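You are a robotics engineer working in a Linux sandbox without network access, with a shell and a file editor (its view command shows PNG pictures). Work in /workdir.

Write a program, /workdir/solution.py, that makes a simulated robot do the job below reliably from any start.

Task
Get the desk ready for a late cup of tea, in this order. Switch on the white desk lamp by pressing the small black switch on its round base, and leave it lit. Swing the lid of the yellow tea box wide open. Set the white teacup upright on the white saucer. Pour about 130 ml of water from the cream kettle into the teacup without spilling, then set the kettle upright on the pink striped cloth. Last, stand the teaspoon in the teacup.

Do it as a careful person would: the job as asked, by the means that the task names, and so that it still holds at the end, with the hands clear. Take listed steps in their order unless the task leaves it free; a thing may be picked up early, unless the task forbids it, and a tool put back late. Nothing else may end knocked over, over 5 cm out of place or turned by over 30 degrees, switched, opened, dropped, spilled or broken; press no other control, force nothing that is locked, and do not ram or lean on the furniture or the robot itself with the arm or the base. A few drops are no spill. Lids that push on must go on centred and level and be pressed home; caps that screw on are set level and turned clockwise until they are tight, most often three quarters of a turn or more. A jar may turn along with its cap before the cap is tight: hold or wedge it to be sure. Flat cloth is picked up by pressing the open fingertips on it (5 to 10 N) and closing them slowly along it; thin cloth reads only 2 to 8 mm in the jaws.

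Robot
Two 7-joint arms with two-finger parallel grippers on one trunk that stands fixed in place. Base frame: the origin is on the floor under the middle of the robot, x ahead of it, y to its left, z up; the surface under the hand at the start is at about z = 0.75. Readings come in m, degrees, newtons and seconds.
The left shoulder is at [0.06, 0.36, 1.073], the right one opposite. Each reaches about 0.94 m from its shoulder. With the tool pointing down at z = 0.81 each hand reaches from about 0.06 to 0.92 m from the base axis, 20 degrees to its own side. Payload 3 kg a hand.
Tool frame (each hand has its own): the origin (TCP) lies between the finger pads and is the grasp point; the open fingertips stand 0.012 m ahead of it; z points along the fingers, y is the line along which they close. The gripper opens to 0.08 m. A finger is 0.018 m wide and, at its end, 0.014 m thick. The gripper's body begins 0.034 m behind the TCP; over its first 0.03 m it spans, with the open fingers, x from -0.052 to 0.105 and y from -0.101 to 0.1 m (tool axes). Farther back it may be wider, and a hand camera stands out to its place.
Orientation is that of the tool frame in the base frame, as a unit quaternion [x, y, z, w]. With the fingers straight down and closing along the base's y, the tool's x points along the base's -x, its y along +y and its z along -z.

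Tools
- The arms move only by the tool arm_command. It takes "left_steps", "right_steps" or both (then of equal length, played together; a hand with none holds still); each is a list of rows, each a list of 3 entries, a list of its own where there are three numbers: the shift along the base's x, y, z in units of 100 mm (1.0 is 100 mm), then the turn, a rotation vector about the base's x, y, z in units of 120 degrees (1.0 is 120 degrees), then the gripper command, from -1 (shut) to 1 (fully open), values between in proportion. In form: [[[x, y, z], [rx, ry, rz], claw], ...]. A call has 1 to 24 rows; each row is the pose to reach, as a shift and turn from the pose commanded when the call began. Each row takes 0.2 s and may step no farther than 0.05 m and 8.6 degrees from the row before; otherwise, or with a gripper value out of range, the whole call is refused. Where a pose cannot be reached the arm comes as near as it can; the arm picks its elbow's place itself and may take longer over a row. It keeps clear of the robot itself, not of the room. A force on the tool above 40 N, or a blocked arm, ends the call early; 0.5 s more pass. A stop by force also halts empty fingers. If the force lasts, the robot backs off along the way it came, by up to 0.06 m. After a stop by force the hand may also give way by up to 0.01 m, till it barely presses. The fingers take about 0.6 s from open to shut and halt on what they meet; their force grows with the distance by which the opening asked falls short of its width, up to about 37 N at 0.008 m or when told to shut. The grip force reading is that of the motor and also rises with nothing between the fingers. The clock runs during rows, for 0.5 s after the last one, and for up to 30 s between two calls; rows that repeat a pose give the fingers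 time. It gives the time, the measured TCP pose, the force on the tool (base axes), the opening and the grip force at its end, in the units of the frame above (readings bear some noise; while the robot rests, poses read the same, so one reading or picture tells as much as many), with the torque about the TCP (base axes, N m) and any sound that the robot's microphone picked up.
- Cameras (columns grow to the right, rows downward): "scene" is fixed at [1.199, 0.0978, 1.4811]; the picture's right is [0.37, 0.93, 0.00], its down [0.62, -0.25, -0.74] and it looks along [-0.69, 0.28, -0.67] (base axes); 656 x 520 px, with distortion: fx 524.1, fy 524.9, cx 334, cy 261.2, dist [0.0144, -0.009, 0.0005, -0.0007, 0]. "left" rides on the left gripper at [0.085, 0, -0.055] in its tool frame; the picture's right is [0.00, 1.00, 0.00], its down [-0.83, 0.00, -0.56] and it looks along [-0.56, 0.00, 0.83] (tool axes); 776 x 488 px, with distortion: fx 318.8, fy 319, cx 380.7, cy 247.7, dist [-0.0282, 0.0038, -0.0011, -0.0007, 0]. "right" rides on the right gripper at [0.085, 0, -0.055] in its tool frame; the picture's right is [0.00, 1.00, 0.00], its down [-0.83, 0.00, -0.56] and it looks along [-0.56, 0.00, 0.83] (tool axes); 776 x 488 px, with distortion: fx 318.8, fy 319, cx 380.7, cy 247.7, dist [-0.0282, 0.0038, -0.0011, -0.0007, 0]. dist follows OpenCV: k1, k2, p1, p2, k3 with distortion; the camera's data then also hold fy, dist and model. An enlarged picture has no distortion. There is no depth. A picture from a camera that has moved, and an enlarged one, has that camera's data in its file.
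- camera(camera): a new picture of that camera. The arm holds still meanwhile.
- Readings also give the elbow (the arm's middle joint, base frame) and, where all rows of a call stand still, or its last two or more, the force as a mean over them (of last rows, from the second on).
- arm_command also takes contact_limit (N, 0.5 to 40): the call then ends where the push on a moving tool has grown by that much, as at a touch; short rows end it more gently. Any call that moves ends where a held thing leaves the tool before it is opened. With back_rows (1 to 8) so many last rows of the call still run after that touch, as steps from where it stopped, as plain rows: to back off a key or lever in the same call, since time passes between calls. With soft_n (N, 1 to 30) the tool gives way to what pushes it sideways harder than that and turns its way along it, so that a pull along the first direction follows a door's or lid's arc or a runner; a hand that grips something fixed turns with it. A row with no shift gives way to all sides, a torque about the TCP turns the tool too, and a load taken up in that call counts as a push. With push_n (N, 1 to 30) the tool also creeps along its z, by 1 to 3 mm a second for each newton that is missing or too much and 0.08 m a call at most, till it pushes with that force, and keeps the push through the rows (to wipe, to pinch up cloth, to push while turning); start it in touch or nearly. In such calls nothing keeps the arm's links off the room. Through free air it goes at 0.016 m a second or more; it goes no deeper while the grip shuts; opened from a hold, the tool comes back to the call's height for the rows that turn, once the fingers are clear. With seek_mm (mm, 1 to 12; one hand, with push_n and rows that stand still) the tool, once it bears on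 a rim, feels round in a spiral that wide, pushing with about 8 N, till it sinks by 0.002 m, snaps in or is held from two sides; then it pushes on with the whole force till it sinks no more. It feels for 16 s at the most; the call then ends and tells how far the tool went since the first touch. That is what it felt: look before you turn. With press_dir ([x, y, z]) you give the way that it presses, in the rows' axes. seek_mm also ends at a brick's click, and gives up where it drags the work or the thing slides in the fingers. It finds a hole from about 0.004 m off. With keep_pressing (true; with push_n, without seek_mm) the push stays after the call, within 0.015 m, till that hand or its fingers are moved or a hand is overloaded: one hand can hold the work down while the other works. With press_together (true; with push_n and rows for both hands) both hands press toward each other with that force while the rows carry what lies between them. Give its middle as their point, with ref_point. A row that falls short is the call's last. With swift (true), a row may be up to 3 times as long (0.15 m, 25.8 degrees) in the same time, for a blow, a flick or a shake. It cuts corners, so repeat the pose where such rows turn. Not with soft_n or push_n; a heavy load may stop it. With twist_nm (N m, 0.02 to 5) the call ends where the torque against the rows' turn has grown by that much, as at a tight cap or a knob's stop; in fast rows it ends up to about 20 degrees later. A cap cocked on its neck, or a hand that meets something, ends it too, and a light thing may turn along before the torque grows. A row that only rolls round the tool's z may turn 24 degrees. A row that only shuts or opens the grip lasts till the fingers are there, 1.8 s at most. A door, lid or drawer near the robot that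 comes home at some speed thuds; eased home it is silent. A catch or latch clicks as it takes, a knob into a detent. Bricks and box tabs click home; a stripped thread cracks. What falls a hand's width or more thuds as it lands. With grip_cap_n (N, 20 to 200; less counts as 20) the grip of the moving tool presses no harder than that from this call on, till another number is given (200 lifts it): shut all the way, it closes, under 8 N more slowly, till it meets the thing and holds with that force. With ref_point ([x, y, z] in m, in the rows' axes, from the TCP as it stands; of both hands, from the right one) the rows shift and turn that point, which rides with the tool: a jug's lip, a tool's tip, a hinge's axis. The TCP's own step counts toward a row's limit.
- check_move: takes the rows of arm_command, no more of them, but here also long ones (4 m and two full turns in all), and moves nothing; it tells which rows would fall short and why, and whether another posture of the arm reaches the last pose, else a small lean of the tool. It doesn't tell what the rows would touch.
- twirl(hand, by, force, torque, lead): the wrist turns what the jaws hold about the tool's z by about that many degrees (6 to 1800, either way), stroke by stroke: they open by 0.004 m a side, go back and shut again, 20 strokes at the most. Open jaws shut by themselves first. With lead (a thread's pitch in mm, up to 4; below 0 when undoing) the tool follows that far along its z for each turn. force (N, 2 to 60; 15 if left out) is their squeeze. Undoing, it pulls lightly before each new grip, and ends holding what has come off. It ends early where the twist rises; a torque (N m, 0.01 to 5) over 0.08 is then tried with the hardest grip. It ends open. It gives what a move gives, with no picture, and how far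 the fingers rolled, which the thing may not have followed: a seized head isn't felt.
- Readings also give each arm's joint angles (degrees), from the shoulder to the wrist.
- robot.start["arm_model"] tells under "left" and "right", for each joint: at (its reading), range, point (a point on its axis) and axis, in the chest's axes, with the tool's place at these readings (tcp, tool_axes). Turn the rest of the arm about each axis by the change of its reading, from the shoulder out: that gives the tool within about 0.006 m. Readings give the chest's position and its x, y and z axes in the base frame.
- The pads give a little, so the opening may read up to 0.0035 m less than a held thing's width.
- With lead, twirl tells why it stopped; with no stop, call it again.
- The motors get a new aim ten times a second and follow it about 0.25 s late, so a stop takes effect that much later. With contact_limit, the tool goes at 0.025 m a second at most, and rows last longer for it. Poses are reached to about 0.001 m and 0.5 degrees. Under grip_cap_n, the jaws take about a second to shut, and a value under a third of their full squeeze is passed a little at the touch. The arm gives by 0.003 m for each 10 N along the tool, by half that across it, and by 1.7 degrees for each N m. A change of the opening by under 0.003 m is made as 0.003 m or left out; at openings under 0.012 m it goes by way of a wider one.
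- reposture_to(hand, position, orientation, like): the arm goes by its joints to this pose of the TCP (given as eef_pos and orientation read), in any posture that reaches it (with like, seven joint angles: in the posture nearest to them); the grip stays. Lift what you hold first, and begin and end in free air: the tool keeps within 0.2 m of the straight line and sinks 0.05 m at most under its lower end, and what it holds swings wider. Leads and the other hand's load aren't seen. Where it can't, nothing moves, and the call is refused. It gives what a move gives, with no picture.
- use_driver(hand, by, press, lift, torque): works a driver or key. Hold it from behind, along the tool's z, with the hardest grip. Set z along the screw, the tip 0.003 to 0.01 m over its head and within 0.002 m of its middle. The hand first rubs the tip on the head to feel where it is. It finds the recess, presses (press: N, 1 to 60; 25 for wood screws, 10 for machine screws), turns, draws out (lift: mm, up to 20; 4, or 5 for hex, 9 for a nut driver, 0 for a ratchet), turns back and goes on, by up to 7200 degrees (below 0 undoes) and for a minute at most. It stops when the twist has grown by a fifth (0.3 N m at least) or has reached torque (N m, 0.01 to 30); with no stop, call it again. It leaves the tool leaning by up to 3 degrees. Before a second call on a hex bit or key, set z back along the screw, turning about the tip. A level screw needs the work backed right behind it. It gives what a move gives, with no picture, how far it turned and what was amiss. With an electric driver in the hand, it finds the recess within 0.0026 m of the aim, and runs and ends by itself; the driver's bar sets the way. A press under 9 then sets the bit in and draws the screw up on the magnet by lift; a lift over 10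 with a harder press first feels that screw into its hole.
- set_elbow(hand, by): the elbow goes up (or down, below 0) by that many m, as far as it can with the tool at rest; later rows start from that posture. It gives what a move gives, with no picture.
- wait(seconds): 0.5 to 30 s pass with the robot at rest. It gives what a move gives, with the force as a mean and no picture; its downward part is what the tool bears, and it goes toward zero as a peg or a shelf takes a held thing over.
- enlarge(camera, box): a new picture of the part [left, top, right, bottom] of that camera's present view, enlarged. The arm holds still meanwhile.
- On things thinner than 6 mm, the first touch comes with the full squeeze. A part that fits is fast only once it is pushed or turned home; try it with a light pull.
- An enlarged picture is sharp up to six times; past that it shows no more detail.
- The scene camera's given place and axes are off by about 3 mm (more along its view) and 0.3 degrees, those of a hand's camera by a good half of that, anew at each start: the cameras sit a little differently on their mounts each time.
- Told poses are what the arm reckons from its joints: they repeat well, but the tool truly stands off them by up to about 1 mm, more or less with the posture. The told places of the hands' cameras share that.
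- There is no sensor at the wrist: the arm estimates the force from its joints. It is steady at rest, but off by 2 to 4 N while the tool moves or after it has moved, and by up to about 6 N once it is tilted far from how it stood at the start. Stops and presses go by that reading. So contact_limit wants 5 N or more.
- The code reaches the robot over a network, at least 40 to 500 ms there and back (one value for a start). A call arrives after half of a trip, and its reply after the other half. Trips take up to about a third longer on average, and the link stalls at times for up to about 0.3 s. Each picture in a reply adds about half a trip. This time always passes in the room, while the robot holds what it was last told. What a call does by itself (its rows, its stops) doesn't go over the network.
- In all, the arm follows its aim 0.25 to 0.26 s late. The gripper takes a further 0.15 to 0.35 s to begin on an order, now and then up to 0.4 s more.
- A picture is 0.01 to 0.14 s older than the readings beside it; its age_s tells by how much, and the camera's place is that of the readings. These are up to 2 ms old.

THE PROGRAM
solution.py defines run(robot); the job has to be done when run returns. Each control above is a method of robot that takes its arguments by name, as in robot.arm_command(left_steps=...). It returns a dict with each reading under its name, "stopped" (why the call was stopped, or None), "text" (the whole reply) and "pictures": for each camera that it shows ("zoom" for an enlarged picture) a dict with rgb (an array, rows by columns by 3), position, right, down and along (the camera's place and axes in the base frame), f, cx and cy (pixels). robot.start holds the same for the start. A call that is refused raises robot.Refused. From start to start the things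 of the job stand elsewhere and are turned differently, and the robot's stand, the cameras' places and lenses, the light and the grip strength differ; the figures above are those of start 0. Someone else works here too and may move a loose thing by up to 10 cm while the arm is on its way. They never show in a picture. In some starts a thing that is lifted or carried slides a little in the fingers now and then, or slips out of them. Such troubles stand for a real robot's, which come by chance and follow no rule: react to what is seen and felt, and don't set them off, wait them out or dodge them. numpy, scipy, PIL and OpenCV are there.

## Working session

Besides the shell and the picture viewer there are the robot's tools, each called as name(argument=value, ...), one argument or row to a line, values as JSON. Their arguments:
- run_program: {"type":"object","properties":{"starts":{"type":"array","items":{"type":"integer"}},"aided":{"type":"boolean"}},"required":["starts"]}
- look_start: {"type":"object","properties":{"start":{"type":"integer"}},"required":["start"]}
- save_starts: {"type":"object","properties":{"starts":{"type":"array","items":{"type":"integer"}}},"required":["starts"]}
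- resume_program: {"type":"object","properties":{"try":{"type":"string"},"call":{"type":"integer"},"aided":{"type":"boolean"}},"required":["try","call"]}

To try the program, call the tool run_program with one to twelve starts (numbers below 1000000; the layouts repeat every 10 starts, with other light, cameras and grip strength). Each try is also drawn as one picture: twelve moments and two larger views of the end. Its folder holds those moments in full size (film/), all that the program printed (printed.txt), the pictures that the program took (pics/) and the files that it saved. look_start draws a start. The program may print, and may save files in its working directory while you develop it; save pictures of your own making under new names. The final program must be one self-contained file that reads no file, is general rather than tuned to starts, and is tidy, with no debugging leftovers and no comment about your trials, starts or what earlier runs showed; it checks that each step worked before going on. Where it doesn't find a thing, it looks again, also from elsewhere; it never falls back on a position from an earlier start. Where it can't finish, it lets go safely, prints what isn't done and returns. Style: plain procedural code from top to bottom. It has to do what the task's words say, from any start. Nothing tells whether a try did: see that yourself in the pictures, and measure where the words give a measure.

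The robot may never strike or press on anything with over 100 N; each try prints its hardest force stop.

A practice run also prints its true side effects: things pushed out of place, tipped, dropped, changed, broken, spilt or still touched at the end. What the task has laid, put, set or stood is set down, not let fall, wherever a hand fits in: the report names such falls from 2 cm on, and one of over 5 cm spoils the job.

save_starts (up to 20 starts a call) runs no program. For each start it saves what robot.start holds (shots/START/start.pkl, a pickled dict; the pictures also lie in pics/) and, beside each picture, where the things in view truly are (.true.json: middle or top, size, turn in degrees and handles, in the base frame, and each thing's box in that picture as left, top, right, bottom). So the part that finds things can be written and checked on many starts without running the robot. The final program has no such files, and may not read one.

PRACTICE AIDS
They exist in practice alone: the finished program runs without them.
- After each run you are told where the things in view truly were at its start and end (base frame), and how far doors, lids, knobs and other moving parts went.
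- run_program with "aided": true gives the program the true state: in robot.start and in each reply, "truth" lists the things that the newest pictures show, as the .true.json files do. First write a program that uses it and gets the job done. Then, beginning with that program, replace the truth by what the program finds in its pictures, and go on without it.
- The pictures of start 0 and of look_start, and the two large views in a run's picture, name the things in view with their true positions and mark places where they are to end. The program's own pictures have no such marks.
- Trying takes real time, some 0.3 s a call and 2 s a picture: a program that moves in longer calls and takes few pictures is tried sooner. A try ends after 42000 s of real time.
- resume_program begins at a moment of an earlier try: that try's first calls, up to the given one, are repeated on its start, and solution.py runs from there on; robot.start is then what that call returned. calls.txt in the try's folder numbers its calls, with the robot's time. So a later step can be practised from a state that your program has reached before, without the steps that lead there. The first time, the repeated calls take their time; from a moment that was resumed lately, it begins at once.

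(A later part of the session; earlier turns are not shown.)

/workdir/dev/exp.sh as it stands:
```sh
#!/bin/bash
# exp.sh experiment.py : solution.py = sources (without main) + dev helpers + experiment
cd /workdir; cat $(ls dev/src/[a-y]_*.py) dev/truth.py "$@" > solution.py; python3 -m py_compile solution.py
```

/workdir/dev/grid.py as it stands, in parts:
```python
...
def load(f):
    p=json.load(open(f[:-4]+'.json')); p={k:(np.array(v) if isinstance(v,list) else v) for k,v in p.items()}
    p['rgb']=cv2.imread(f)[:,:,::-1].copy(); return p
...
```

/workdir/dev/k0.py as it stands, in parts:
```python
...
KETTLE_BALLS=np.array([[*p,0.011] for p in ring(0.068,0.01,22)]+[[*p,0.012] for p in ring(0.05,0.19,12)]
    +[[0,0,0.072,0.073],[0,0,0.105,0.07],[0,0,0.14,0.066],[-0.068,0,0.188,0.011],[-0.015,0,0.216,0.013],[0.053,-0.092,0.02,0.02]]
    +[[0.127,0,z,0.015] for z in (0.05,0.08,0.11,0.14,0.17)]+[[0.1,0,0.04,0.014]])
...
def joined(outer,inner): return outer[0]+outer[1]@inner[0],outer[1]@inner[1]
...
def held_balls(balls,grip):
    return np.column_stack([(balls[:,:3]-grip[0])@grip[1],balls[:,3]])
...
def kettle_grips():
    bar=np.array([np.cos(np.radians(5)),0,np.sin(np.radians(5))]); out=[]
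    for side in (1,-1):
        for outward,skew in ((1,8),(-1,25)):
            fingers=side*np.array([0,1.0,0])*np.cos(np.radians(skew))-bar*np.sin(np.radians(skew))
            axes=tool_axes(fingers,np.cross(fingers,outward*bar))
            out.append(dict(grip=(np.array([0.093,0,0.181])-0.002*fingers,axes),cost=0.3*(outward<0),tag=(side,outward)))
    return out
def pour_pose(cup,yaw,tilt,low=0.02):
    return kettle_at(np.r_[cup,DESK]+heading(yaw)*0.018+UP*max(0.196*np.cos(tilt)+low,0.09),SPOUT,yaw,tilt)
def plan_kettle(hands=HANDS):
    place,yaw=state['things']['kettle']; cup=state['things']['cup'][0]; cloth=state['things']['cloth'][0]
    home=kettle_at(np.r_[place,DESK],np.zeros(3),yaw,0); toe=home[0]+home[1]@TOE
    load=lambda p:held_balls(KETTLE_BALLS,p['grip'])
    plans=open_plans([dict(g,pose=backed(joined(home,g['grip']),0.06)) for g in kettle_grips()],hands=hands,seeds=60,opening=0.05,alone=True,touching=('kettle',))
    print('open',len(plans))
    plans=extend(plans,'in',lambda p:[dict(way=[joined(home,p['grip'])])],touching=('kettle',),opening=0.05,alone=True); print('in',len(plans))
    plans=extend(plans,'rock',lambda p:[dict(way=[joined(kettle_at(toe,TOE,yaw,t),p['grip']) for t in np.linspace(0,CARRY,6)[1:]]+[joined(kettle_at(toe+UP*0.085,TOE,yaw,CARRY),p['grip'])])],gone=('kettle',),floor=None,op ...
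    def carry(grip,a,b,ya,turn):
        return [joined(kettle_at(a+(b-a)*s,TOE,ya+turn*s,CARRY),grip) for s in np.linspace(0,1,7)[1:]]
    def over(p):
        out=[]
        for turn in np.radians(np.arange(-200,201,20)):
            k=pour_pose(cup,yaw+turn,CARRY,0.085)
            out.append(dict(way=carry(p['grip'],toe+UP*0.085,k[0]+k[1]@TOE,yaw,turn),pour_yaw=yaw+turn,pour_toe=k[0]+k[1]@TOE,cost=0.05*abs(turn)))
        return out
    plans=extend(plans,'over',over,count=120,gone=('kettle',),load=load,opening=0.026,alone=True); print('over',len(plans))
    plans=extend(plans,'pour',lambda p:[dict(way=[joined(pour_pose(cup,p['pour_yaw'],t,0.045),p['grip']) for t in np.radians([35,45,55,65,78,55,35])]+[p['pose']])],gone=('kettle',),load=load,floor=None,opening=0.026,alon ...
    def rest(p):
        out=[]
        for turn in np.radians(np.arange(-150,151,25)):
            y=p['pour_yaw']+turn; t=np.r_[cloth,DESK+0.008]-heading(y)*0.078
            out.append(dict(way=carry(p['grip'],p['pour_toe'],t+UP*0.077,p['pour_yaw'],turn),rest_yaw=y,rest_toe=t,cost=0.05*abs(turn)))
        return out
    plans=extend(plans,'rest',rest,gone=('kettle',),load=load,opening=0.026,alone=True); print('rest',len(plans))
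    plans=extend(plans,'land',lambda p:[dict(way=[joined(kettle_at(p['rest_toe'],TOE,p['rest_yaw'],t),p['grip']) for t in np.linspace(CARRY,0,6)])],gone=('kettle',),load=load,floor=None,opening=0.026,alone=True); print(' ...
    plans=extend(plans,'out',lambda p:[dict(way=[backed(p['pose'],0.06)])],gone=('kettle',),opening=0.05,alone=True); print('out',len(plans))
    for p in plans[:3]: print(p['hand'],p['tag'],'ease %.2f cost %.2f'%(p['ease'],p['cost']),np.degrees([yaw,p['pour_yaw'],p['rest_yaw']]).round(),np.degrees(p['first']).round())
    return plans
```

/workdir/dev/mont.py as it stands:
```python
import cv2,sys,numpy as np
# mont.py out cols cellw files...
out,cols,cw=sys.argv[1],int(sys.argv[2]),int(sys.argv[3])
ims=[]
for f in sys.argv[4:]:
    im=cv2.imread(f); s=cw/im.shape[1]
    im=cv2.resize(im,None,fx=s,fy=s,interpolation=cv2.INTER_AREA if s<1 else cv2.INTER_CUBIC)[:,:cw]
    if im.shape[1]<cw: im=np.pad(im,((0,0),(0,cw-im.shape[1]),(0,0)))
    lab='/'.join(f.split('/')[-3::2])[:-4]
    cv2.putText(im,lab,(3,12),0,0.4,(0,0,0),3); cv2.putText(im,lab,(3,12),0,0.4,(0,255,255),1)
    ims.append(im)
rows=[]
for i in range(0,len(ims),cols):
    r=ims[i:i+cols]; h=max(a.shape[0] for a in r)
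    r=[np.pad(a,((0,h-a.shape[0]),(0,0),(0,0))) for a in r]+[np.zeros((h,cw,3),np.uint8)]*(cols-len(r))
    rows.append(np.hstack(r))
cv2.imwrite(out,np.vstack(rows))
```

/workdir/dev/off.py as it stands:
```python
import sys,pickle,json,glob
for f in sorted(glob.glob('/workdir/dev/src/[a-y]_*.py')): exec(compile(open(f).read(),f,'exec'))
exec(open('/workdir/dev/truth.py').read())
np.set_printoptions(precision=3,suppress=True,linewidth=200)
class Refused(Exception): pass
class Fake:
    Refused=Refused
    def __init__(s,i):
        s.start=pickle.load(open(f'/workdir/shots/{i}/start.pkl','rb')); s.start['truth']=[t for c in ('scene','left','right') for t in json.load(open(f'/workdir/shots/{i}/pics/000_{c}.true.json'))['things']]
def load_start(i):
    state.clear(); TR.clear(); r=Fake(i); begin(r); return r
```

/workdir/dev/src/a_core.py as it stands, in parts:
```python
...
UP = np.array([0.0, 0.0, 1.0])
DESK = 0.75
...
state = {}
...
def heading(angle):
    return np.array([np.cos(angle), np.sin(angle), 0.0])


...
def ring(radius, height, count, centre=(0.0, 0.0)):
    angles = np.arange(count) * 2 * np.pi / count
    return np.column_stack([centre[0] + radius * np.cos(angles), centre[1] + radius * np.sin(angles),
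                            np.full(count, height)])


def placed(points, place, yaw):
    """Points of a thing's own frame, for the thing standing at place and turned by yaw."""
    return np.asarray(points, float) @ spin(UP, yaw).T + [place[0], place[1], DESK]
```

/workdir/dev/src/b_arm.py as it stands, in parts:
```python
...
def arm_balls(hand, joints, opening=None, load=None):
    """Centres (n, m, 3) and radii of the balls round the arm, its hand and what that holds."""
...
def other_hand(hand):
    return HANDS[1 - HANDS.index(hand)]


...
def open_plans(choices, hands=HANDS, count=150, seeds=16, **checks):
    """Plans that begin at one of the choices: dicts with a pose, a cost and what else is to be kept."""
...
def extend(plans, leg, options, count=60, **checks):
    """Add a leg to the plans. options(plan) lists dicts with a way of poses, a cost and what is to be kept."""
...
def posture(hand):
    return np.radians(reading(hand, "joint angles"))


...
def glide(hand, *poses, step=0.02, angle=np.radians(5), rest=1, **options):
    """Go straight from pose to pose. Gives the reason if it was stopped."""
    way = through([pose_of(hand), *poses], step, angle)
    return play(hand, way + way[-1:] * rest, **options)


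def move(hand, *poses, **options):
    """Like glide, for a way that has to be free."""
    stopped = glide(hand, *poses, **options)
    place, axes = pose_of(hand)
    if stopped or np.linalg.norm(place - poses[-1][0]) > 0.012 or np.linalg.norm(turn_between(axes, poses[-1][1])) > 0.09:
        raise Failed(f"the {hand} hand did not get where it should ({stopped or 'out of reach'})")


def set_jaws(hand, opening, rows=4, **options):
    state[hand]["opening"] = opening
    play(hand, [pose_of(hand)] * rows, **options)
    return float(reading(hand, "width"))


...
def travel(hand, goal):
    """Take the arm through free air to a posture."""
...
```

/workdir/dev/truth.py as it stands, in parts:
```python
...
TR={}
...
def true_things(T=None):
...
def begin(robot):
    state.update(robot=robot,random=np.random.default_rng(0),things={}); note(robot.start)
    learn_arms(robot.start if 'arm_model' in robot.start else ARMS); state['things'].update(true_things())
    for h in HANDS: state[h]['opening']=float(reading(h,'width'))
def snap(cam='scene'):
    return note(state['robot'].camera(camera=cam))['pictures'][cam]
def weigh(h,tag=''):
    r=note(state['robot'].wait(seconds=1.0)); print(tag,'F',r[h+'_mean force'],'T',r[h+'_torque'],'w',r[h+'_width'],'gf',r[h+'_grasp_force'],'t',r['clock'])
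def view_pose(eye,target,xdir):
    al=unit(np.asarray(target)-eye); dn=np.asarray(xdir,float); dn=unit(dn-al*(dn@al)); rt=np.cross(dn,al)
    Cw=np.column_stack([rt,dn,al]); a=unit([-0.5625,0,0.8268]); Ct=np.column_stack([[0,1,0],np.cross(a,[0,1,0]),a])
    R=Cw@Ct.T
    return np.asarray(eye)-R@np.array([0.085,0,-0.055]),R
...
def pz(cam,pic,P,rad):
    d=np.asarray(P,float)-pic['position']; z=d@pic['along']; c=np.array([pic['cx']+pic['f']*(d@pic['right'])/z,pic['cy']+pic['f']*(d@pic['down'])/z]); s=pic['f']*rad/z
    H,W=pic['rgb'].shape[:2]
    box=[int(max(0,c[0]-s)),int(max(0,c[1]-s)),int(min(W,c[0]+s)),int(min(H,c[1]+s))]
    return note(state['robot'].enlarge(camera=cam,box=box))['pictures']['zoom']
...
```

run_program(
  starts=[2],
  aided=true,
)

```text
start 2: the program crashed; ended at 70 s after 35 calls; force stops 0; side effects: kettle tipped; kettle is still touched; picture: runs/015_start2/film.png
truly, at the start (base frame, m): desk lamp switch middle [0.893, -0.166, 0.772], slid to -0.0 (shut 0.0, open 0.002); tea box lid middle [0.649, -0.12, 0.8], turned to -0.0 degrees (shut 0.0, open 115.0); teacup middle [0.485, -0.103, 0.781], turned 21.0 degrees; saucer middle [0.57, -0.29, 0.76], turned -90.0 degrees; kettle middle [0.391, -0.29, 0.848], turned 0.0 degrees; dish cloth middle [0.41, -0.5, 0.753], its own corners [[0.334, -0.423, 0.751], [0.333, -0.43, 0.753], [0.337, -0.429, 0.754], [0.341, -0.426, 0.756]], 27% lying open; teaspoon middle [0.6, -0.44, 0.757], turned 90.0 degrees; kettle lid middle [0.363, -0.289, 0.949], turned to -0.0 degrees (shut 0.0, open 82.0); kettle switch middle [0.415, -0.387, 0.772], turned to -0.0 degrees (shut 0.0, open 14.0); scale power key middle [0.588, -0.554, 0.766], slid to -0.0 (shut 0.0, open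 0.002); tea box middle [0.65, -0.12, 0.774], turned -90.0 degrees
truly, at the end (base frame, m): desk lamp switch middle [0.893, -0.166, 0.772], slid to -0.0 (shut 0.0, open 0.002); tea box lid middle [0.649, -0.12, 0.8], turned to -0.0 degrees (shut 0.0, open 115.0); teacup middle [0.581, -0.286, 0.787], turned 19.0 degrees; saucer middle [0.57, -0.29, 0.76], turned -90.0 degrees; kettle middle [0.735, -0.229, 0.98], turned 18.0 degrees; dish cloth middle [0.41, -0.5, 0.753], its own corners [[0.334, -0.423, 0.751], [0.333, -0.43, 0.753], [0.337, -0.429, 0.754], [0.341, -0.426, 0.756]], 27% lying open; teaspoon middle [0.6, -0.44, 0.757], turned 90.0 degrees; kettle lid middle [0.652, -0.258, 1.037], turned to -0.0 degrees (shut 0.0, open 82.0); kettle switch middle [0.831, -0.298, 0.938], turned to -0.0 degrees (shut 0.0, open 14.0); desk lamp middle [0.89, -0.081, 0.978], turned -145.0 degrees; game console middle [0.74, -0.31, 0.767], turned -90.0 degrees; tea box middle [0.65, -0.12, 0.774], turned -90.0 degrees; wallet middle [0.775, -0.45, 0.759], turned -78.0 degrees; large teapot lid middle [1.055, -0.405, 0.873], turned 110.0 degrees; computer mouse middle [0.885, -0.48, 0.769], turned -28.0 degrees
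truly, parts that move: desk lamp switch slides from 0 (shut) to 2 (open) mm: -0 at the start, -0 to -0 on the way, -0 at the end; tea box lid turns from 0 (shut) to 115 (open) degrees: -0 at the start, -0 to -0 on the way, -0 at the end; kettle lid turns from 0 (shut) to 82 (open) degrees: -0 at the start, -0 to -0 on the way, -0 at the end; kettle switch turns from 0 (shut) to 14 (open) degrees: -0 at the start, -0 to -0 on the way, -0 at the end; scale power key slides from 0 (shut) to 2 (open) mm: -0 at the start, -0 to -0 on the way, -0 at the end; scale tare key slides from 0 (shut) to 2 (open) mm: -0 at the start, -0 to -0 on the way, -0 at the end
at cup [0.485, -0.103, 0.781] 21.0 0 [0.75, 0.812] {}
0.0035
 F [0.49, -1.6, 0.48] T [0.25, 0.28, 0.17] w 0.0035 gf 38.6 t 10.4
shut cup [0.484, -0.104, 0.781] 19.0 1 [0.75, 0.813] {}
 F [-0.07, -1.56, -3.77] T [0.19, -0.01, -0.04] w 0.0035 gf 37.6 t 14.2
up cup [0.483, -0.103, 0.823] 19.0 0 [0.791, 0.854] {}
stopped in row 8 (left hand): the force on the tool changed by as much as was asked; the commanded pose now lies on the row's line, as far along as the tool got
[-3.55958341e-05 -3.01377794e-04 -5.00000000e-04]
down cup [0.581, -0.286, 0.787] 19.0 0 [0.756, 0.819] {}
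done cup [0.581, -0.286, 0.787] 19.0 0 [0.756, 0.818] {}
goto left ease 1.00 0 [ -6. -56. -17. 150. -14.  84. -14.]
open 100
in 60
rock 59
over 120
pour 56
rest 60
land 59
out 58
right (-1, 1) ease 0.76 cost 0.30 [ 0. 20. -5.] [  33.   34.    8.  113.  -48.  116. -106.]
right (-1, 1) ease 0.76 cost 0.30 [ 0. 20. -5.] [  31.   34.   11.  113.  -49.  117. -105.]
right (-1, 1) ease 0.76 cost 0.30 [ 0. 20. -5.] [  30.   34.   12.  113.  -49.  118. -105.]
shut F [0.27, 2.4, 1.4] T [0.26, 0.43, -0.32] w 0.0273 gf 37.8 t 48.6
lifted F [2.1, 1.1, -11.84] T [0.22, 0.21, -0.52] w 0.0255 gf 38.2 t 58.6
       kettle {'centre': [0.328, -0.291, 0.981], 'yaw': -1.0, 'tilt': 42, 'foot_top_z': [0.835, 1.127], 'handles': [[0.388, -0.292, 1.054]]}
over F [3.1, -0.11, -10.22] T [0.24, 0.29, -0.38] w 0.0255 gf 38.6 t 69.4
       kettle {'centre': [0.735, -0.229, 0.98], 'yaw': 18.0, 'tilt': 42, 'foot_top_z': [0.834, 1.127], 'handles': [[0.792, -0.21, 1.054]]}
Traceback (most recent call last):
  File "solution.py", line 640, in run
    v=open_plans(ch,hands=(o,))[0]; print(v['ease'],v['pose']); travel(o,v['first'])
      ~~~~~~~~~~~~~~~~~~~~~~~~~^^^
IndexError: list index out of range
```

View /workdir/runs/015_start2/film.png

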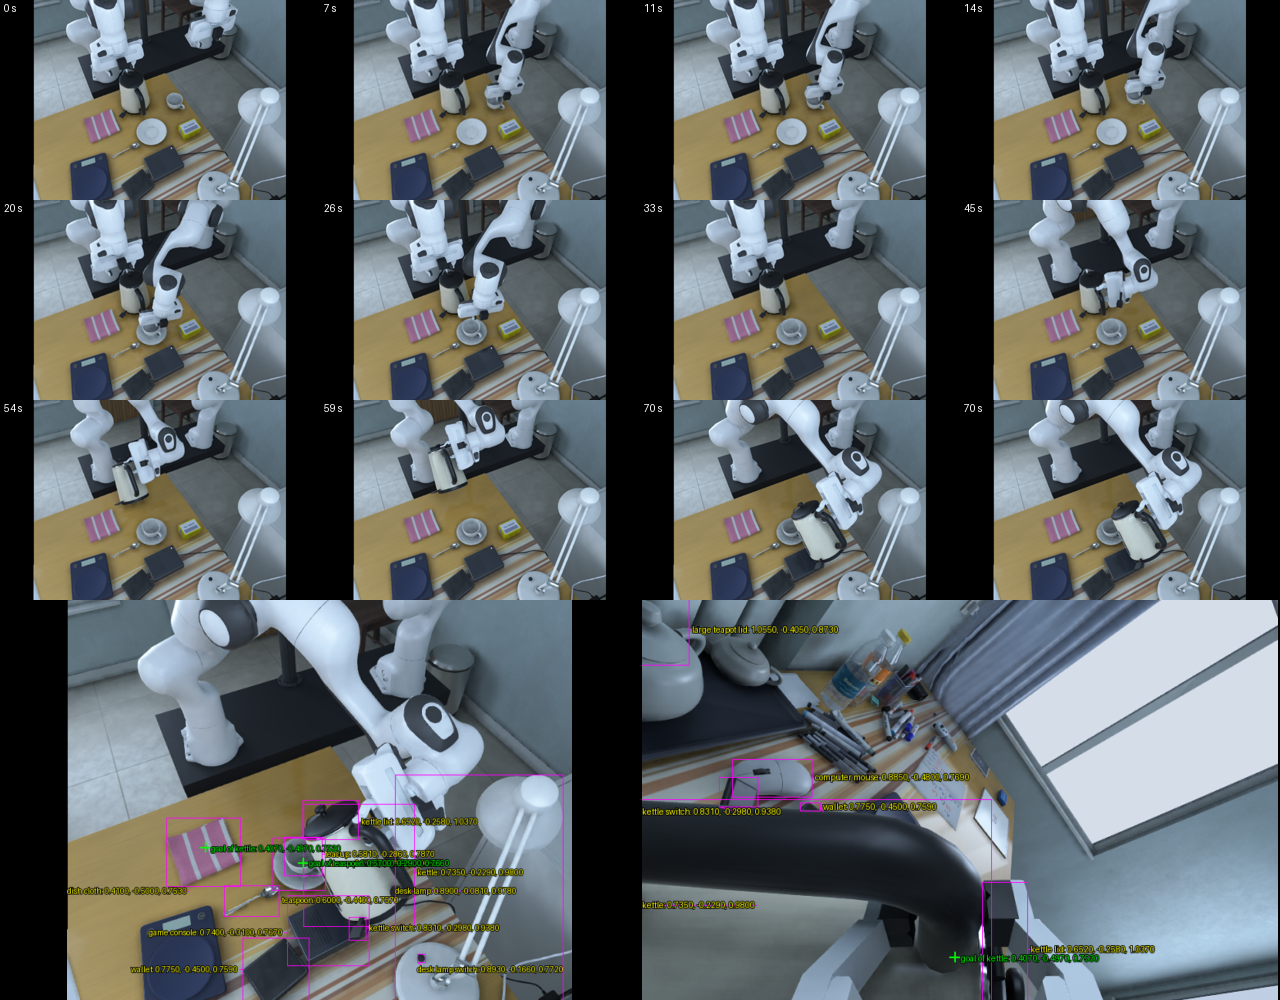

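```bash
cd /workdir && tail -8 runs/015_start2/calls.txt
```

```text
28 54.1 s arm_command
29 57.0 s arm_command
30 58.6 s wait
31 58.8 s camera
32 64.4 s arm_command
33 67.7 s arm_command
34 69.4 s wait
35 69.5 s camera
```

```bash
cd /workdir && cat >> dev/k0.py <<'E'
def in_sight(eyes,points,centres,radii):
    """least gap between the sight lines and the balls"""
    ray=points[None]-eyes[:,None]; L=np.linalg.norm(ray,axis=-1); d=ray/L[...,None]
    off=centres[None,None]-eyes[:,None,None]
    t=np.clip((off*d[:,:,None]).sum(-1),0,L[...,None])
    return (np.linalg.norm(off-t[...,None]*d[:,:,None],axis=-1)-radii).min(axis=(1,2))
def views(C,pts,h,ds=(0.25,0.33,0.42),els=(42,52,62),score=lambda az,el,d:0):
    cen,rad=arm_balls(h,posture(h)[None]); ch=[]
    for d in ds:
      for el in els:
        for az in np.radians(np.arange(0,360,15)):
            eye=C+d*(heading(az)*np.cos(np.radians(el))+UP*np.sin(np.radians(el)))
            if in_sight(eye[None],pts,cen[0],rad)[0]<0.003: continue
            for dn in (UP,heading(az+np.pi/2),-heading(az+np.pi/2)): ch.append(dict(pose=view_pose(eye,C+UP*0.03,dn),cost=d+score(az,el,d),v=(np.degrees(az),el,d)))
    return ch
E
cat > dev/e11.py <<'E'
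def kt(tag=''):
    t=TR['kettle']; print(tag,'      kettle',{k:v for k,v in t.items() if k not in('name','size','box')},{k:v for k,v in TR['teacup'].items() if k not in('name','size','box','handles','foot_top_z')})
def run(robot):
    begin(robot); h='right'; o='left'
    state['things']['lamp']=(np.array([0.893,-0.166])-0.055*heading(np.radians(-235+58+360)),np.radians(125))
    g=[g for g in kettle_grips() if g['tag']==(-1,1)][0]['grip']
    cup=np.array([0.5687,-0.290]); C=np.r_[cup,DESK+0.05]; y=np.radians(20)
    state['carried']='kettle'; state[h]['load']=held_balls(KETTLE_BALLS,g); state[h]['opening']=0
    move(h,joined(pour_pose(cup,y,np.radians(40),0.06),g),step=0.005,angle=0.02)
    ch=views(C,placed(ring(0.03,0.06,6),cup,0),h); print(len(ch))
    v=open_plans(ch,hands=(o,),seeds=6)
    print([(p['v'],round(p['ease'],2)) for p in v[:10]])
    travel(o,v[0]['first'])
    for t in (42,45):
        move(h,joined(pour_pose(cup,y,np.radians(t),0.06),g),step=0.005,angle=0.02); weigh(h,t); pic=snap(o); kt(); pz(o,pic,C+UP*0.04,0.08)
E
dev/exp.sh dev/k0.py dev/e11.py
```

```text
(no output)
```

resume_program(
  try="015_start2",
  call=34,
  aided=true,
)

```text
start 2: the program crashed; ended at 69 s after 0 calls; force stops 0; side effects: kettle tipped; kettle is still touched; picture: runs/016_start2/film.png
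truly, at the start (base frame, m): desk lamp switch middle [0.893, -0.166, 0.772], slid to -0.0 (shut 0.0, open 0.002); tea box lid middle [0.649, -0.12, 0.8], turned to -0.0 degrees (shut 0.0, open 115.0); teacup middle [0.485, -0.103, 0.781], turned 21.0 degrees; saucer middle [0.57, -0.29, 0.76], turned -90.0 degrees; kettle middle [0.391, -0.29, 0.848], turned 0.0 degrees; dish cloth middle [0.41, -0.5, 0.753], its own corners [[0.334, -0.423, 0.751], [0.333, -0.43, 0.753], [0.337, -0.429, 0.754], [0.341, -0.426, 0.756]], 27% lying open; teaspoon middle [0.6, -0.44, 0.757], turned 90.0 degrees; kettle lid middle [0.363, -0.289, 0.949], turned to -0.0 degrees (shut 0.0, open 82.0); kettle switch middle [0.415, -0.387, 0.772], turned to -0.0 degrees (shut 0.0, open 14.0); scale power key middle [0.588, -0.554, 0.766], slid to -0.0 (shut 0.0, open 0.002); tea box middle [0.65, -0.12, 0.774], turned -90.0 degrees
truly, at the end (base frame, m): desk lamp switch middle [0.893, -0.166, 0.772], slid to -0.0 (shut 0.0, open 0.002); tea box lid middle [0.649, -0.12, 0.8], turned to -0.0 degrees (shut 0.0, open 115.0); teacup middle [0.581, -0.286, 0.787], turned 19.0 degrees; saucer middle [0.57, -0.29, 0.76], turned -90.0 degrees; kettle middle [0.735, -0.229, 0.98], turned 18.0 degrees; dish cloth middle [0.41, -0.5, 0.753], its own corners [[0.334, -0.423, 0.751], [0.333, -0.43, 0.753], [0.337, -0.429, 0.754], [0.341, -0.426, 0.756]], 27% lying open; teaspoon middle [0.6, -0.44, 0.757], turned 90.0 degrees; kettle lid middle [0.652, -0.258, 1.037], turned to -0.0 degrees (shut 0.0, open 82.0); kettle switch middle [0.831, -0.298, 0.938], turned to -0.0 degrees (shut 0.0, open 14.0); desk lamp middle [0.89, -0.081, 0.978], turned -145.0 degrees; game console middle [0.74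, -0.31, 0.767], turned -90.0 degrees; tea box middle [0.65, -0.12, 0.774], turned -90.0 degrees; wallet middle [0.775, -0.45, 0.759], turned -78.0 degrees; large teapot lid middle [1.055, -0.405, 0.873], turned 110.0 degrees; computer mouse middle [0.885, -0.48, 0.769], turned -28.0 degrees
truly, parts that move: desk lamp switch slides from 0 (shut) to 2 (open) mm: -0 at the start, -0 to -0 on the way, -0 at the end; tea box lid turns from 0 (shut) to 115 (open) degrees: -0 at the start, -0 to -0 on the way, -0 at the end; kettle lid turns from 0 (shut) to 82 (open) degrees: -0 at the start, -0 to -0 on the way, -0 at the end; kettle switch turns from 0 (shut) to 14 (open) degrees: -0 at the start, -0 to -0 on the way, -0 at the end; scale power key slides from 0 (shut) to 2 (open) mm: -0 at the start, -0 to -0 on the way, -0 at the end; scale tare key slides from 0 (shut) to 2 (open) mm: -0 at the start, -0 to -0 on the way, -0 at the end
Traceback (most recent call last):
  File "solution.py", line 625, in run
    state['things']['lamp']=(np.array([0.893,-0.166])-0.055*heading(np.radians(-235+58+360)),np.radians(125))
                             ~~~~~~~~~~~~~~~~~~~~~~~~^~~~~~~~~~~~~~~~~~~~~~~~~~~~~~~~~~~~~~~
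ValueError: operands could not be broadcast together with shapes (2,) (3,)
```

```bash
cd /workdir && sed -i "s/state\['things'\]\['lamp'\]=.*/state['things']['lamp']=(np.array([0.948,-0.163]),np.radians(125))/" dev/e11.py && dev/exp.sh dev/k0.py dev/e11.py
```

```text
(no output)
```

resume_program(
  try="015_start2",
  call=34,
  aided=true,
)

```text
start 2: the program crashed; ended at 71 s after 1 calls; force stops 0; side effects: kettle tipped; kettle is still touched; picture: runs/017_start2/film.png
truly, at the start (base frame, m): desk lamp switch middle [0.893, -0.166, 0.772], slid to -0.0 (shut 0.0, open 0.002); tea box lid middle [0.649, -0.12, 0.8], turned to -0.0 degrees (shut 0.0, open 115.0); teacup middle [0.485, -0.103, 0.781], turned 21.0 degrees; saucer middle [0.57, -0.29, 0.76], turned -90.0 degrees; kettle middle [0.391, -0.29, 0.848], turned 0.0 degrees; dish cloth middle [0.41, -0.5, 0.753], its own corners [[0.334, -0.423, 0.751], [0.333, -0.43, 0.753], [0.337, -0.429, 0.754], [0.341, -0.426, 0.756]], 27% lying open; teaspoon middle [0.6, -0.44, 0.757], turned 90.0 degrees; kettle lid middle [0.363, -0.289, 0.949], turned to -0.0 degrees (shut 0.0, open 82.0); kettle switch middle [0.415, -0.387, 0.772], turned to -0.0 degrees (shut 0.0, open 14.0); scale power key middle [0.588, -0.554, 0.766], slid to -0.0 (shut 0.0, open 0.002); tea box middle [0.65, -0.12, 0.774], turned -90.0 degrees
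truly, at the end (base frame, m): desk lamp switch middle [0.893, -0.166, 0.772], slid to -0.0 (shut 0.0, open 0.002); tea box lid middle [0.649, -0.12, 0.8], turned to -0.0 degrees (shut 0.0, open 115.0); teacup middle [0.581, -0.286, 0.787], turned 19.0 degrees; saucer middle [0.57, -0.29, 0.76], turned -90.0 degrees; kettle middle [0.735, -0.228, 0.959], turned 18.0 degrees; dish cloth middle [0.41, -0.5, 0.753], its own corners [[0.334, -0.423, 0.751], [0.333, -0.43, 0.753], [0.337, -0.429, 0.754], [0.341, -0.426, 0.756]], 27% lying open; teaspoon middle [0.6, -0.44, 0.757], turned 90.0 degrees; kettle lid middle [0.648, -0.258, 1.009], turned to -0.0 degrees (shut 0.0, open 82.0); kettle switch middle [0.833, -0.296, 0.923], turned to -0.0 degrees (shut 0.0, open 14.0); game console middle [0.74, -0.31, 0.767], turned -90.0 degrees; desk lamp middle [0.89, -0.081, 0.978], turned -145.0 degrees; tea box middle [0.65, -0.12, 0.774], turned -90.0 degrees; wallet middle [0.775, -0.45, 0.759], turned -78.0 degrees; computer mouse middle [0.885, -0.48, 0.769], turned -28.0 degrees; large teapot lid middle [1.055, -0.405, 0.873], turned 110.0 degrees
truly, parts that move: desk lamp switch slides from 0 (shut) to 2 (open) mm: -0 at the start, -0 to -0 on the way, -0 at the end; tea box lid turns from 0 (shut) to 115 (open) degrees: -0 at the start, -0 to -0 on the way, -0 at the end; kettle lid turns from 0 (shut) to 82 (open) degrees: -0 at the start, -0 to -0 on the way, -0 at the end; kettle switch turns from 0 (shut) to 14 (open) degrees: -0 at the start, -0 to -0 on the way, -0 at the end; scale power key slides from 0 (shut) to 2 (open) mm: -0 at the start, -0 to -0 on the way, -0 at the end
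462
[((np.float64(165.0), 52, 0.25), np.float64(0.55)), ((np.float64(239.99999999999997), 52, 0.25), np.float64(0.5)), ((np.float64(239.99999999999997), 52, 0.25), np.float64(0.41)), ((np.float64(195.0), 52, 0.25), np.float64(0.32)), ((np.float64(165.0), 42, 0.25), np.float64(0.22)), ((np.float64(239.99999999999997), 52, 0.25), np.float64(0.24)), ((np.float64(165.0), 52, 0.25), np.float64(0.2)), ((np.float64(165.0), 52, 0.25), np.float64(0.02)), ((np.float64(165.0), 42, 0.42), np.float64(0.02))]
Traceback (most recent call last):
  File "solution.py", line 633, in run
    travel(o,v[0]['first'])
    ~~~~~~^^^^^^^^^^^^^^^^^
  File "solution.py", line 463, in travel
    raise Failed(f"no free way for the {hand} arm")
<run_path>.Failed: no free way for the left arm
```

```bash
cd /workdir && cat runs/015_start2/calls.txt | tr '\n' ';' | cut -c1-900; python3 - <<'E'
import re
s=open('/workdir/dev/k0.py').read()
s=s.replace("np.array([np.cos(np.radians(5)),0,np.sin(np.radians(5))])","np.array([np.cos(np.radians(-3)),0,np.sin(np.radians(-3))])")
s=s.replace("""    plans=extend(plans,'pour',""","""    pts=placed(ring(0.035,0.06,8),cup,0)
    def clear_view(p):
        cen,rad=arm_balls(p['hand'],p['joints'][None],0.026,load(p)); return in_sight(state['eye'][None],pts,cen[0],rad)[0]>0.01
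    plans=[p for p in plans if clear_view(p)]; print('seen',len(plans))
    plans=extend(plans,'pour',""")
s=s.replace("count=120","count=400")
open('/workdir/dev/k0.py','w').write(s)
E
cat > /tmp/t.py <<'E'
exec(open('/workdir/dev/off.py').read()); exec(open('/workdir/dev/k0.py').read())
for i in range(20):
    r=load_start(i); print('==',i,np.round(r.start['pictures']['scene']['position'],2)); state['things']['cup']=state['things']['saucer']; state['lid open']=True; state['eye']=np.array(r.start['pictures']['scene']['position'])
    t=time.time(); plan_kettle(); print(time.time()-t)
E
python3 /tmp/t.py | tr '\n' ' ' | sed 's/==/\n==/g; s/left/\n   left/g; s/right/\n   right/g' | awk '/==/{n=0} {if(n<2)print; n++}'
```

```text
1 2.3 s arm_command;2 4.0 s reposture_to;3 6.5 s arm_command;4 6.7 s camera;5 8.7 s arm_command;6 10.4 s wait;7 10.6 s camera;8 12.5 s arm_command;9 14.2 s wait;10 14.4 s camera;11 18.2 s arm_command;12 19.6 s arm_command;13 21.9 s arm_command;14 22.1 s camera;15 24.1 s arm_command;16 25.8 s arm_command;17 26.0 s camera;18 28.7 s reposture_to;19 30.7 s reposture_to;20 33.5 s reposture_to;21 37.5 s arm_command;22 39.5 s reposture_to;23 41.4 s reposture_to;24 42.8 s reposture_to;25 44.8 s arm_command;26 46.9 s arm_command;27 48.6 s wait;28 54.1 s arm_command;29 57.0 s arm_command;30 58.6 s wait;31 58.8 s camera;32 64.4 s arm_command;33 67.7 s arm_command;34 69.4 s wait;35 69.5 s camera;

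== 0 [1.2  0.1  1.48] open 52 in 51 rock 38 over 85 seen 85 pour 60 rest 60 land 54 out 54 
   left (1, 1) ease 0.68 cost 0.26 [121. 181. 181.] [-10.  28.   4. 123.  36. 113. -75.] 
== 1 [ 0.96 -0.44  1.79] open 69 in 57 rock 43 over 194 seen 194 pour 60 rest 60 land 40 out 38 
   right (1, 1) ease 0.70 cost 0.23 [177. 177. 152.] [  5.  19.  46. 151. -48. 111.  90.] 
== 2 [ 1.04 -0.47  1.66] open 91 in 60 rock 52 over 355 seen 266 pour 60 rest 60 land 53 out 47 
   right (-1, 1) ease 0.76 cost 0.36 [   0. -120. -120.] [  31.   35.   11.  112.  -49.  118. -113.] 
== 3 [ 0.8  -0.78  1.71] open 89 in 60 rock 55 over 355 seen 251 pour 60 rest 60 land 57 out 44 
   right (-1, 1) ease 0.76 cost 0.39 [   0. -140. -140.] [  21.   36.   14.  111.  -58.  117. -116.] 
== 4 [ 0.81 -0.78  1.66] open 83 in 60 rock 54 over 160 seen 94 pour 48 rest 60 land 45 out 40 
   right (1, 1) ease 0.51 cost 0.39 [ 21. 141. 141.] [ 17.  36. -38. 122.  54. 125. 102.] 
== 5 [1.21 0.31 1.59] open 32 in 30 rock 21 over 85 seen 69 pour 25 rest 60 land 43 out 41 
   left (-1, 1) ease 0.42 cost 0.59 [  45. -155. -205.] [ 39.  12. -44. 160. 124.  91. 107.] 
== 6 [ 0.8  -0.91  1.46] open 91 in 60 rock 52 over 355 seen 244 pour 60 rest 60 land 53 out 49 
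   right (-1, 1) ease 0.76 cost 0.37 [   0. -140. -140.] [  31.   35.   11.  112.  -49.  118. -113.] 
== 7 [ 0.95 -0.64  1.66] open 57 in 40 rock 30 over 156 seen 146 pour 60 rest 60 land 44 out 39 
   right (1, 1) ease 0.67 cost 0.22 [179. 179. 154.] [ 16.  18.  44. 150. -40. 111.  92.] 
== 8 [ 1.14 -0.35  1.54] open 95 in 60 rock 43 over 288 seen 234 pour 60 rest 60 land 34 out 31 
   right (1, 1) ease 0.64 cost 0.33 [ 80. 140. 140.] [ 50.  54. -32.  85.  48. 141. 104.] 
== 9 [0.89 0.51 1.75] open 90 in 60 rock 52 over 351 seen 220 pour 60 rest 60 land 55 out 46 
   right (-1, 1) ease 0.76 cost 0.36 [   0. -120. -120.] [  31.   35.   11.  112.  -49.  118. -113.] 
== 10 [0.97 0.55 1.72] open 53 in 52 rock 39 over 88 seen 88 pour 60 rest 60 land 55 out 55 
   left (1, 1) ease 0.69 cost 0.26 [121. 181. 181.] [-10.  28.   4. 123.  36. 113. -75.] 
== 11 [ 1.01 -0.52  1.72] open 71 in 58 rock 44 over 198 seen 194 pour 60 rest 60 land 38 out 36 
   right (1, 1) ease 0.69 cost 0.22 [177. 177. 152.] [  5.  19.  46. 151. -48. 111.  90.] 
== 12 [0.67 0.82 1.56] open 90 in 60 rock 52 over 352 seen 239 pour 60 rest 60 land 55 out 46 
   right (-1, 1) ease 0.76 cost 0.35 [   0. -120. -120.] [  31.   35.   11.  112.  -49.  118. -113.] 
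== 13 [0.6  0.79 1.56] open 86 in 60 rock 54 over 345 seen 211 pour 60 rest 60 land 58 out 44 
   right (-1, 1) ease 0.76 cost 0.39 [   0. -140. -140.] [  19.   37.   17.  111.  -59.  118. -115.] 
== 14 [0.37 0.55 1.42] open 83 in 60 rock 54 over 160 seen 114 pour 60 rest 60 land 42 out 39 
   right (1, 1) ease 0.68 cost 0.47 [ 21. -59.  41.] [ 17.  36. -38. 122.  54. 125. 102.] 
== 15 [0.68 0.85 1.72] open 33 in 31 rock 22 over 89 seen 32 pour 29 rest 60 land 46 out 44 
   left (-1, -1) ease 0.63 cost 0.83 [  45. -135. -185.] [ 25.  20. -36. 148. 104.  99. -69.] 
== 16 [ 0.97 -0.62  1.66] open 91 in 60 rock 52 over 349 seen 249 pour 60 rest 60 land 55 out 46 
   right (-1, 1) ease 0.76 cost 0.36 [   0. -120. -120.] [  27.   35.   15.  112.  -50.  120. -112.] 
== 17 [ 1.06 -0.27  1.76] open 57 in 29 rock 20 over 95 seen 95 pour 60 rest 60 land 50 out 40 
   right (1, 1) ease 0.68 cost 0.22 [179. 179. 154.] [ 13.  19.  47. 150. -41. 112.  93.] 
== 18 [ 1.09 -0.25  1.62] open 96 in 60 rock 45 over 301 seen 244 pour 60 rest 60 land 36 out 34 
   right (1, 1) ease 0.65 cost 0.33 [ 80. 140. 140.] [ 50.  54. -32.  85.  48. 141. 104.] 
== 19 [ 0.97 -0.79  1.55] open 91 in 60 rock 52 over 352 seen 250 pour 60 rest 60 land 57 out 49 
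   right (-1, 1) ease 0.76 cost 0.36 [   0. -120. -120.] [  31.   35.   11.  112.  -49.  118. -113.] 
```

```bash
cd /workdir && cat > dev/e11.py <<'E'
def kt(tag=''):
    t=TR['kettle']; print(tag,'      kettle',{k:v for k,v in t.items() if k not in('name','size','box','foot_top_z')},{k:v for k,v in TR['teacup'].items() if k not in('name','size','box','handles','foot_top_z')})
def run(robot):
    begin(robot); state['eye']=np.array(snap()['position']); state['things'].update(true_things()); state['lid open']=True
    p=plan_kettle()[0]; h=p['hand']; o=other_hand(h); cup=state['things']['cup'][0]; C=np.r_[cup,DESK+0.05]
    set_jaws(h,0.05); travel(h,p['first']); move(h,p['in'][0],step=0.01); set_jaws(h,0); weigh(h,'shut')
    move(h,*p['rock'],step=0.01,angle=0.03); weigh(h,'lifted'); snap(); kt()
    state['carried']='kettle'; state[h]['load']=held_balls(KETTLE_BALLS,p['grip'])
    move(h,*p['over'],step=0.012,angle=0.05); weigh(h,'over'); snap(); kt()
    y=p['pour_yaw']; g=p['grip']
    print('PLAN',h,repr(y),p['tag'],cup)
    move(h,joined(pour_pose(cup,y,np.radians(42),0.04),g),step=0.005,angle=0.02)
    ch=views(C,placed(ring(0.03,0.06,6),cup,0),h); print(len(ch))
    v=open_plans(ch,hands=(o,),seeds=6)
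    print([(np.round(p['v'],2),round(float(p['ease']),2)) for p in v[:5]])
    travel(o,v[0]['first'])
    for t in (45,):
        move(h,joined(pour_pose(cup,y,np.radians(t),0.04),g),step=0.005,angle=0.02); weigh(h,t); pic=snap(o); kt(); pz(o,pic,C+UP*0.04,0.08); pz('scene',snap(),C+UP*0.04,0.08)
E
dev/exp.sh dev/k0.py dev/e11.py
```

```text
(no output)
```

resume_program(
  try="015_start2",
  call=20,
  aided=true,
)

```text
start 2: the program ran to its end; ended at 87 s after 25 calls; force stops 0; side effects: kettle tipped; kettle is still touched; picture: runs/018_start2/film.png
truly, at the start (base frame, m): desk lamp switch middle [0.893, -0.166, 0.772], slid to -0.0 (shut 0.0, open 0.002); tea box lid middle [0.649, -0.12, 0.8], turned to -0.0 degrees (shut 0.0, open 115.0); teacup middle [0.485, -0.103, 0.781], turned 21.0 degrees; saucer middle [0.57, -0.29, 0.76], turned -90.0 degrees; kettle middle [0.391, -0.29, 0.848], turned 0.0 degrees; dish cloth middle [0.41, -0.5, 0.753], its own corners [[0.334, -0.423, 0.751], [0.333, -0.43, 0.753], [0.337, -0.429, 0.754], [0.341, -0.426, 0.756]], 27% lying open; teaspoon middle [0.6, -0.44, 0.757], turned 90.0 degrees; kettle lid middle [0.363, -0.289, 0.949], turned to -0.0 degrees (shut 0.0, open 82.0); kettle switch middle [0.415, -0.387, 0.772], turned to -0.0 degrees (shut 0.0, open 14.0); scale power key middle [0.588, -0.554, 0.766], slid to -0.0 (shut 0.0, open 0.002); tea box middle [0.65, -0.12, 0.774], turned -90.0 degrees
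truly, at the end (base frame, m): desk lamp switch middle [0.893, -0.166, 0.772], slid to -0.0 (shut 0.0, open 0.002); tea box lid middle [0.649, -0.12, 0.8], turned to -0.0 degrees (shut 0.0, open 115.0); teacup middle [0.581, -0.286, 0.787], turned 19.0 degrees; saucer middle [0.57, -0.29, 0.76], turned -90.0 degrees; kettle middle [0.485, -0.434, 0.938], turned -121.0 degrees; dish cloth middle [0.41, -0.5, 0.753], its own corners [[0.334, -0.423, 0.751], [0.333, -0.43, 0.753], [0.337, -0.429, 0.754], [0.341, -0.426, 0.756]], 27% lying open; teaspoon middle [0.6, -0.44, 0.757], turned 90.0 degrees; kettle lid middle [0.532, -0.355, 0.987], turned to -0.0 degrees (shut 0.0, open 82.0); kettle switch middle [0.366, -0.447, 0.902], turned to -0.0 degrees (shut 0.0, open 14.0); tea box middle [0.65, -0.12, 0.774], turned -90.0 degrees; game console middle [0.74, -0.31, 0.767], turned -90.0 degrees; scale power key middle [0.588, -0.554, 0.766], slid to -0.0 (shut 0.0, open 0.002); scale tare key middle [0.573, -0.665, 0.766], slid to -0.0 (shut 0.0, open 0.002); desk scale middle [0.656, -0.62, 0.759], turned -98.0 degrees; wallet middle [0.775, -0.45, 0.759], turned -78.0 degrees; desk lamp middle [0.89, -0.081, 0.978], turned -145.0 degrees
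truly, parts that move: desk lamp switch slides from 0 (shut) to 2 (open) mm: -0 at the start, -0 to -0 on the way, -0 at the end; tea box lid turns from 0 (shut) to 115 (open) degrees: -0 at the start, -0 to -0 on the way, -0 at the end; kettle lid turns from 0 (shut) to 82 (open) degrees: -0 at the start, -0 to -0 on the way, -0 at the end; kettle switch turns from 0 (shut) to 14 (open) degrees: -0 at the start, -0 to -0 on the way, -0 at the end; scale power key slides from 0 (shut) to 2 (open) mm: -0 at the start, -0 to -0 on the way, -0 at the end; scale tare key slides from 0 (shut) to 2 (open) mm: -0 at the start, -0 to -0 on the way, -0 at the end
open 91
in 60
rock 52
over 353
seen 263
pour 60
rest 60
land 53
out 47
right (-1, 1) ease 0.76 cost 0.36 [   0. -120. -120.] [  31.   35.   11.  112.  -49.  118. -113.]
right (-1, 1) ease 0.76 cost 0.36 [   0. -120. -120.] [  23.   36.   19.  112.  -52.  121. -111.]
right (-1, 1) ease 0.76 cost 0.36 [   0. -120. -120.] [  22.   36.   21.  112.  -52.  122. -110.]
shut F [1.58, 2.02, 0.42] T [0.29, 0.22, -0.39] w 0.0259 gf 37.7 t 50.8
lifted F [3.15, 1.25, -11.38] T [0.27, -0.15, -0.38] w 0.0259 gf 38.5 t 61.8
       kettle {'centre': [0.317, -0.289, 0.979], 'yaw': -1.0, 'tilt': 36, 'handles': [[0.384, -0.291, 1.046]]} {'centre': [0.581, -0.286, 0.787], 'yaw': 19.0, 'tilt': 0}
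over F [-1.31, 2.88, -15.75] T [-0.15, 0.22, 0.07] w 0.0259 gf 38.0 t 73.7
       kettle {'centre': [0.485, -0.434, 0.979], 'yaw': -121.0, 'tilt': 36, 'handles': [[0.45, -0.491, 1.047]]} {'centre': [0.581, -0.286, 0.787], 'yaw': 19.0, 'tilt': 0}
PLAN right np.float64(-2.0943951023931953) (-1, 1) [ 0.56870826 -0.29023239]
468
[(array([120.  ,  42.  ,   0.25]), 1.0), (array([120.  ,  42.  ,   0.25]), 1.0), (array([120.  ,  42.  ,   0.25]), 1.0), (array([105.  ,  42.  ,   0.25]), 1.0), (array([120.  ,  42.  ,   0.25]), 1.0)]
45 F [-0.69, 1.79, -15.01] T [0.08, -0.03, 0.11] w 0.0259 gf 38.2 t 85.6
       kettle {'centre': [0.485, -0.434, 0.938], 'yaw': -121.0, 'tilt': 46, 'handles': [[0.457, -0.48, 1.016]]} {'centre': [0.581, -0.286, 0.787], 'yaw': 19.0, 'tilt': 0}
```

```bash
cd /workdir && ls runs/018_start2/pics/*.png | tail -4; tail -3 runs/018_start2/calls.txt; python3 dev/mont.py view/m.png 2 776 $(ls runs/018_start2/pics/*.png | tail -4)
```

```text
runs/018_start2/pics/056_left.png
runs/018_start2/pics/057_zoom.png
runs/018_start2/pics/058_scene.png
runs/018_start2/pics/059_zoom.png
43 86.0 s enlarge
44 86.3 s camera
45 86.6 s enlarge
```

View /workdir/view/m.png

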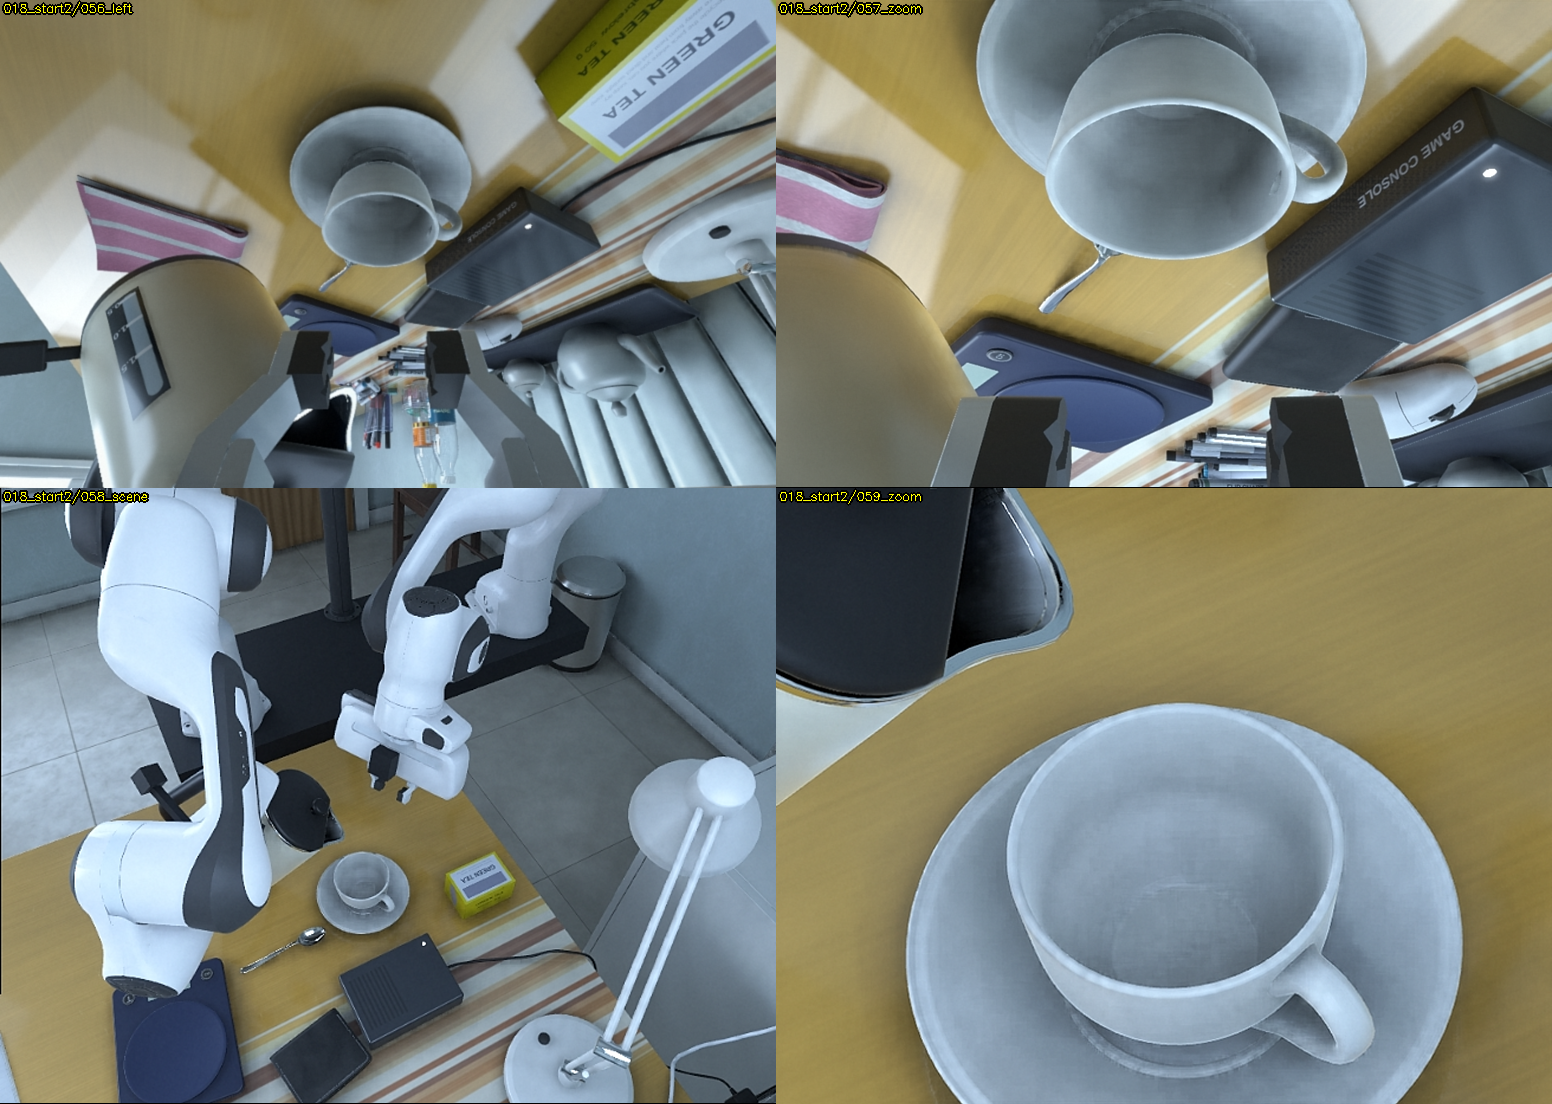

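```bash
cd /workdir && cat > dev/e12.py <<'E'
def kt(tag=''):
    t=TR['kettle']; print(tag,'kettle',{k:v for k,v in t.items() if k not in('name','size','box','foot_top_z','handles')},{k:v for k,v in TR['teacup'].items() if k not in('name','size','box','handles','foot_top_z','centre','yaw','tilt')})
def run(robot):
    begin(robot); h='right'; o='left'
    g=[g for g in kettle_grips() if g['tag']==(-1,1)][0]['grip']
    cup=np.array([0.5687,-0.290]); C=np.r_[cup,DESK+0.05]; y=np.radians(-120); state[h]['opening']=0
    sp=snap(); lp=snap(o)
    for t in (50,53,55,57,59,60,61,62,63,64):
        glide(h,joined(pour_pose(cup,y,np.radians(t),0.03),g),step=0.005,angle=0.01); r=state['readings']
        pz('scene',sp,C+UP*0.03,0.085); pz(o,lp,C,0.06); kt((t,r['clock'],r['right_force'],r.get('sound'),r.get('sounds')))
    print(r['text'])
    glide(h,joined(pour_pose(cup,y,np.radians(50),0.03),g),step=0.01,angle=0.05); weigh(h)
    pz('scene',sp,C+UP*0.03,0.085); pz(o,lp,C,0.06); kt()
E
dev/exp.sh dev/k0.py dev/e12.py
```

```text
(no output)
```

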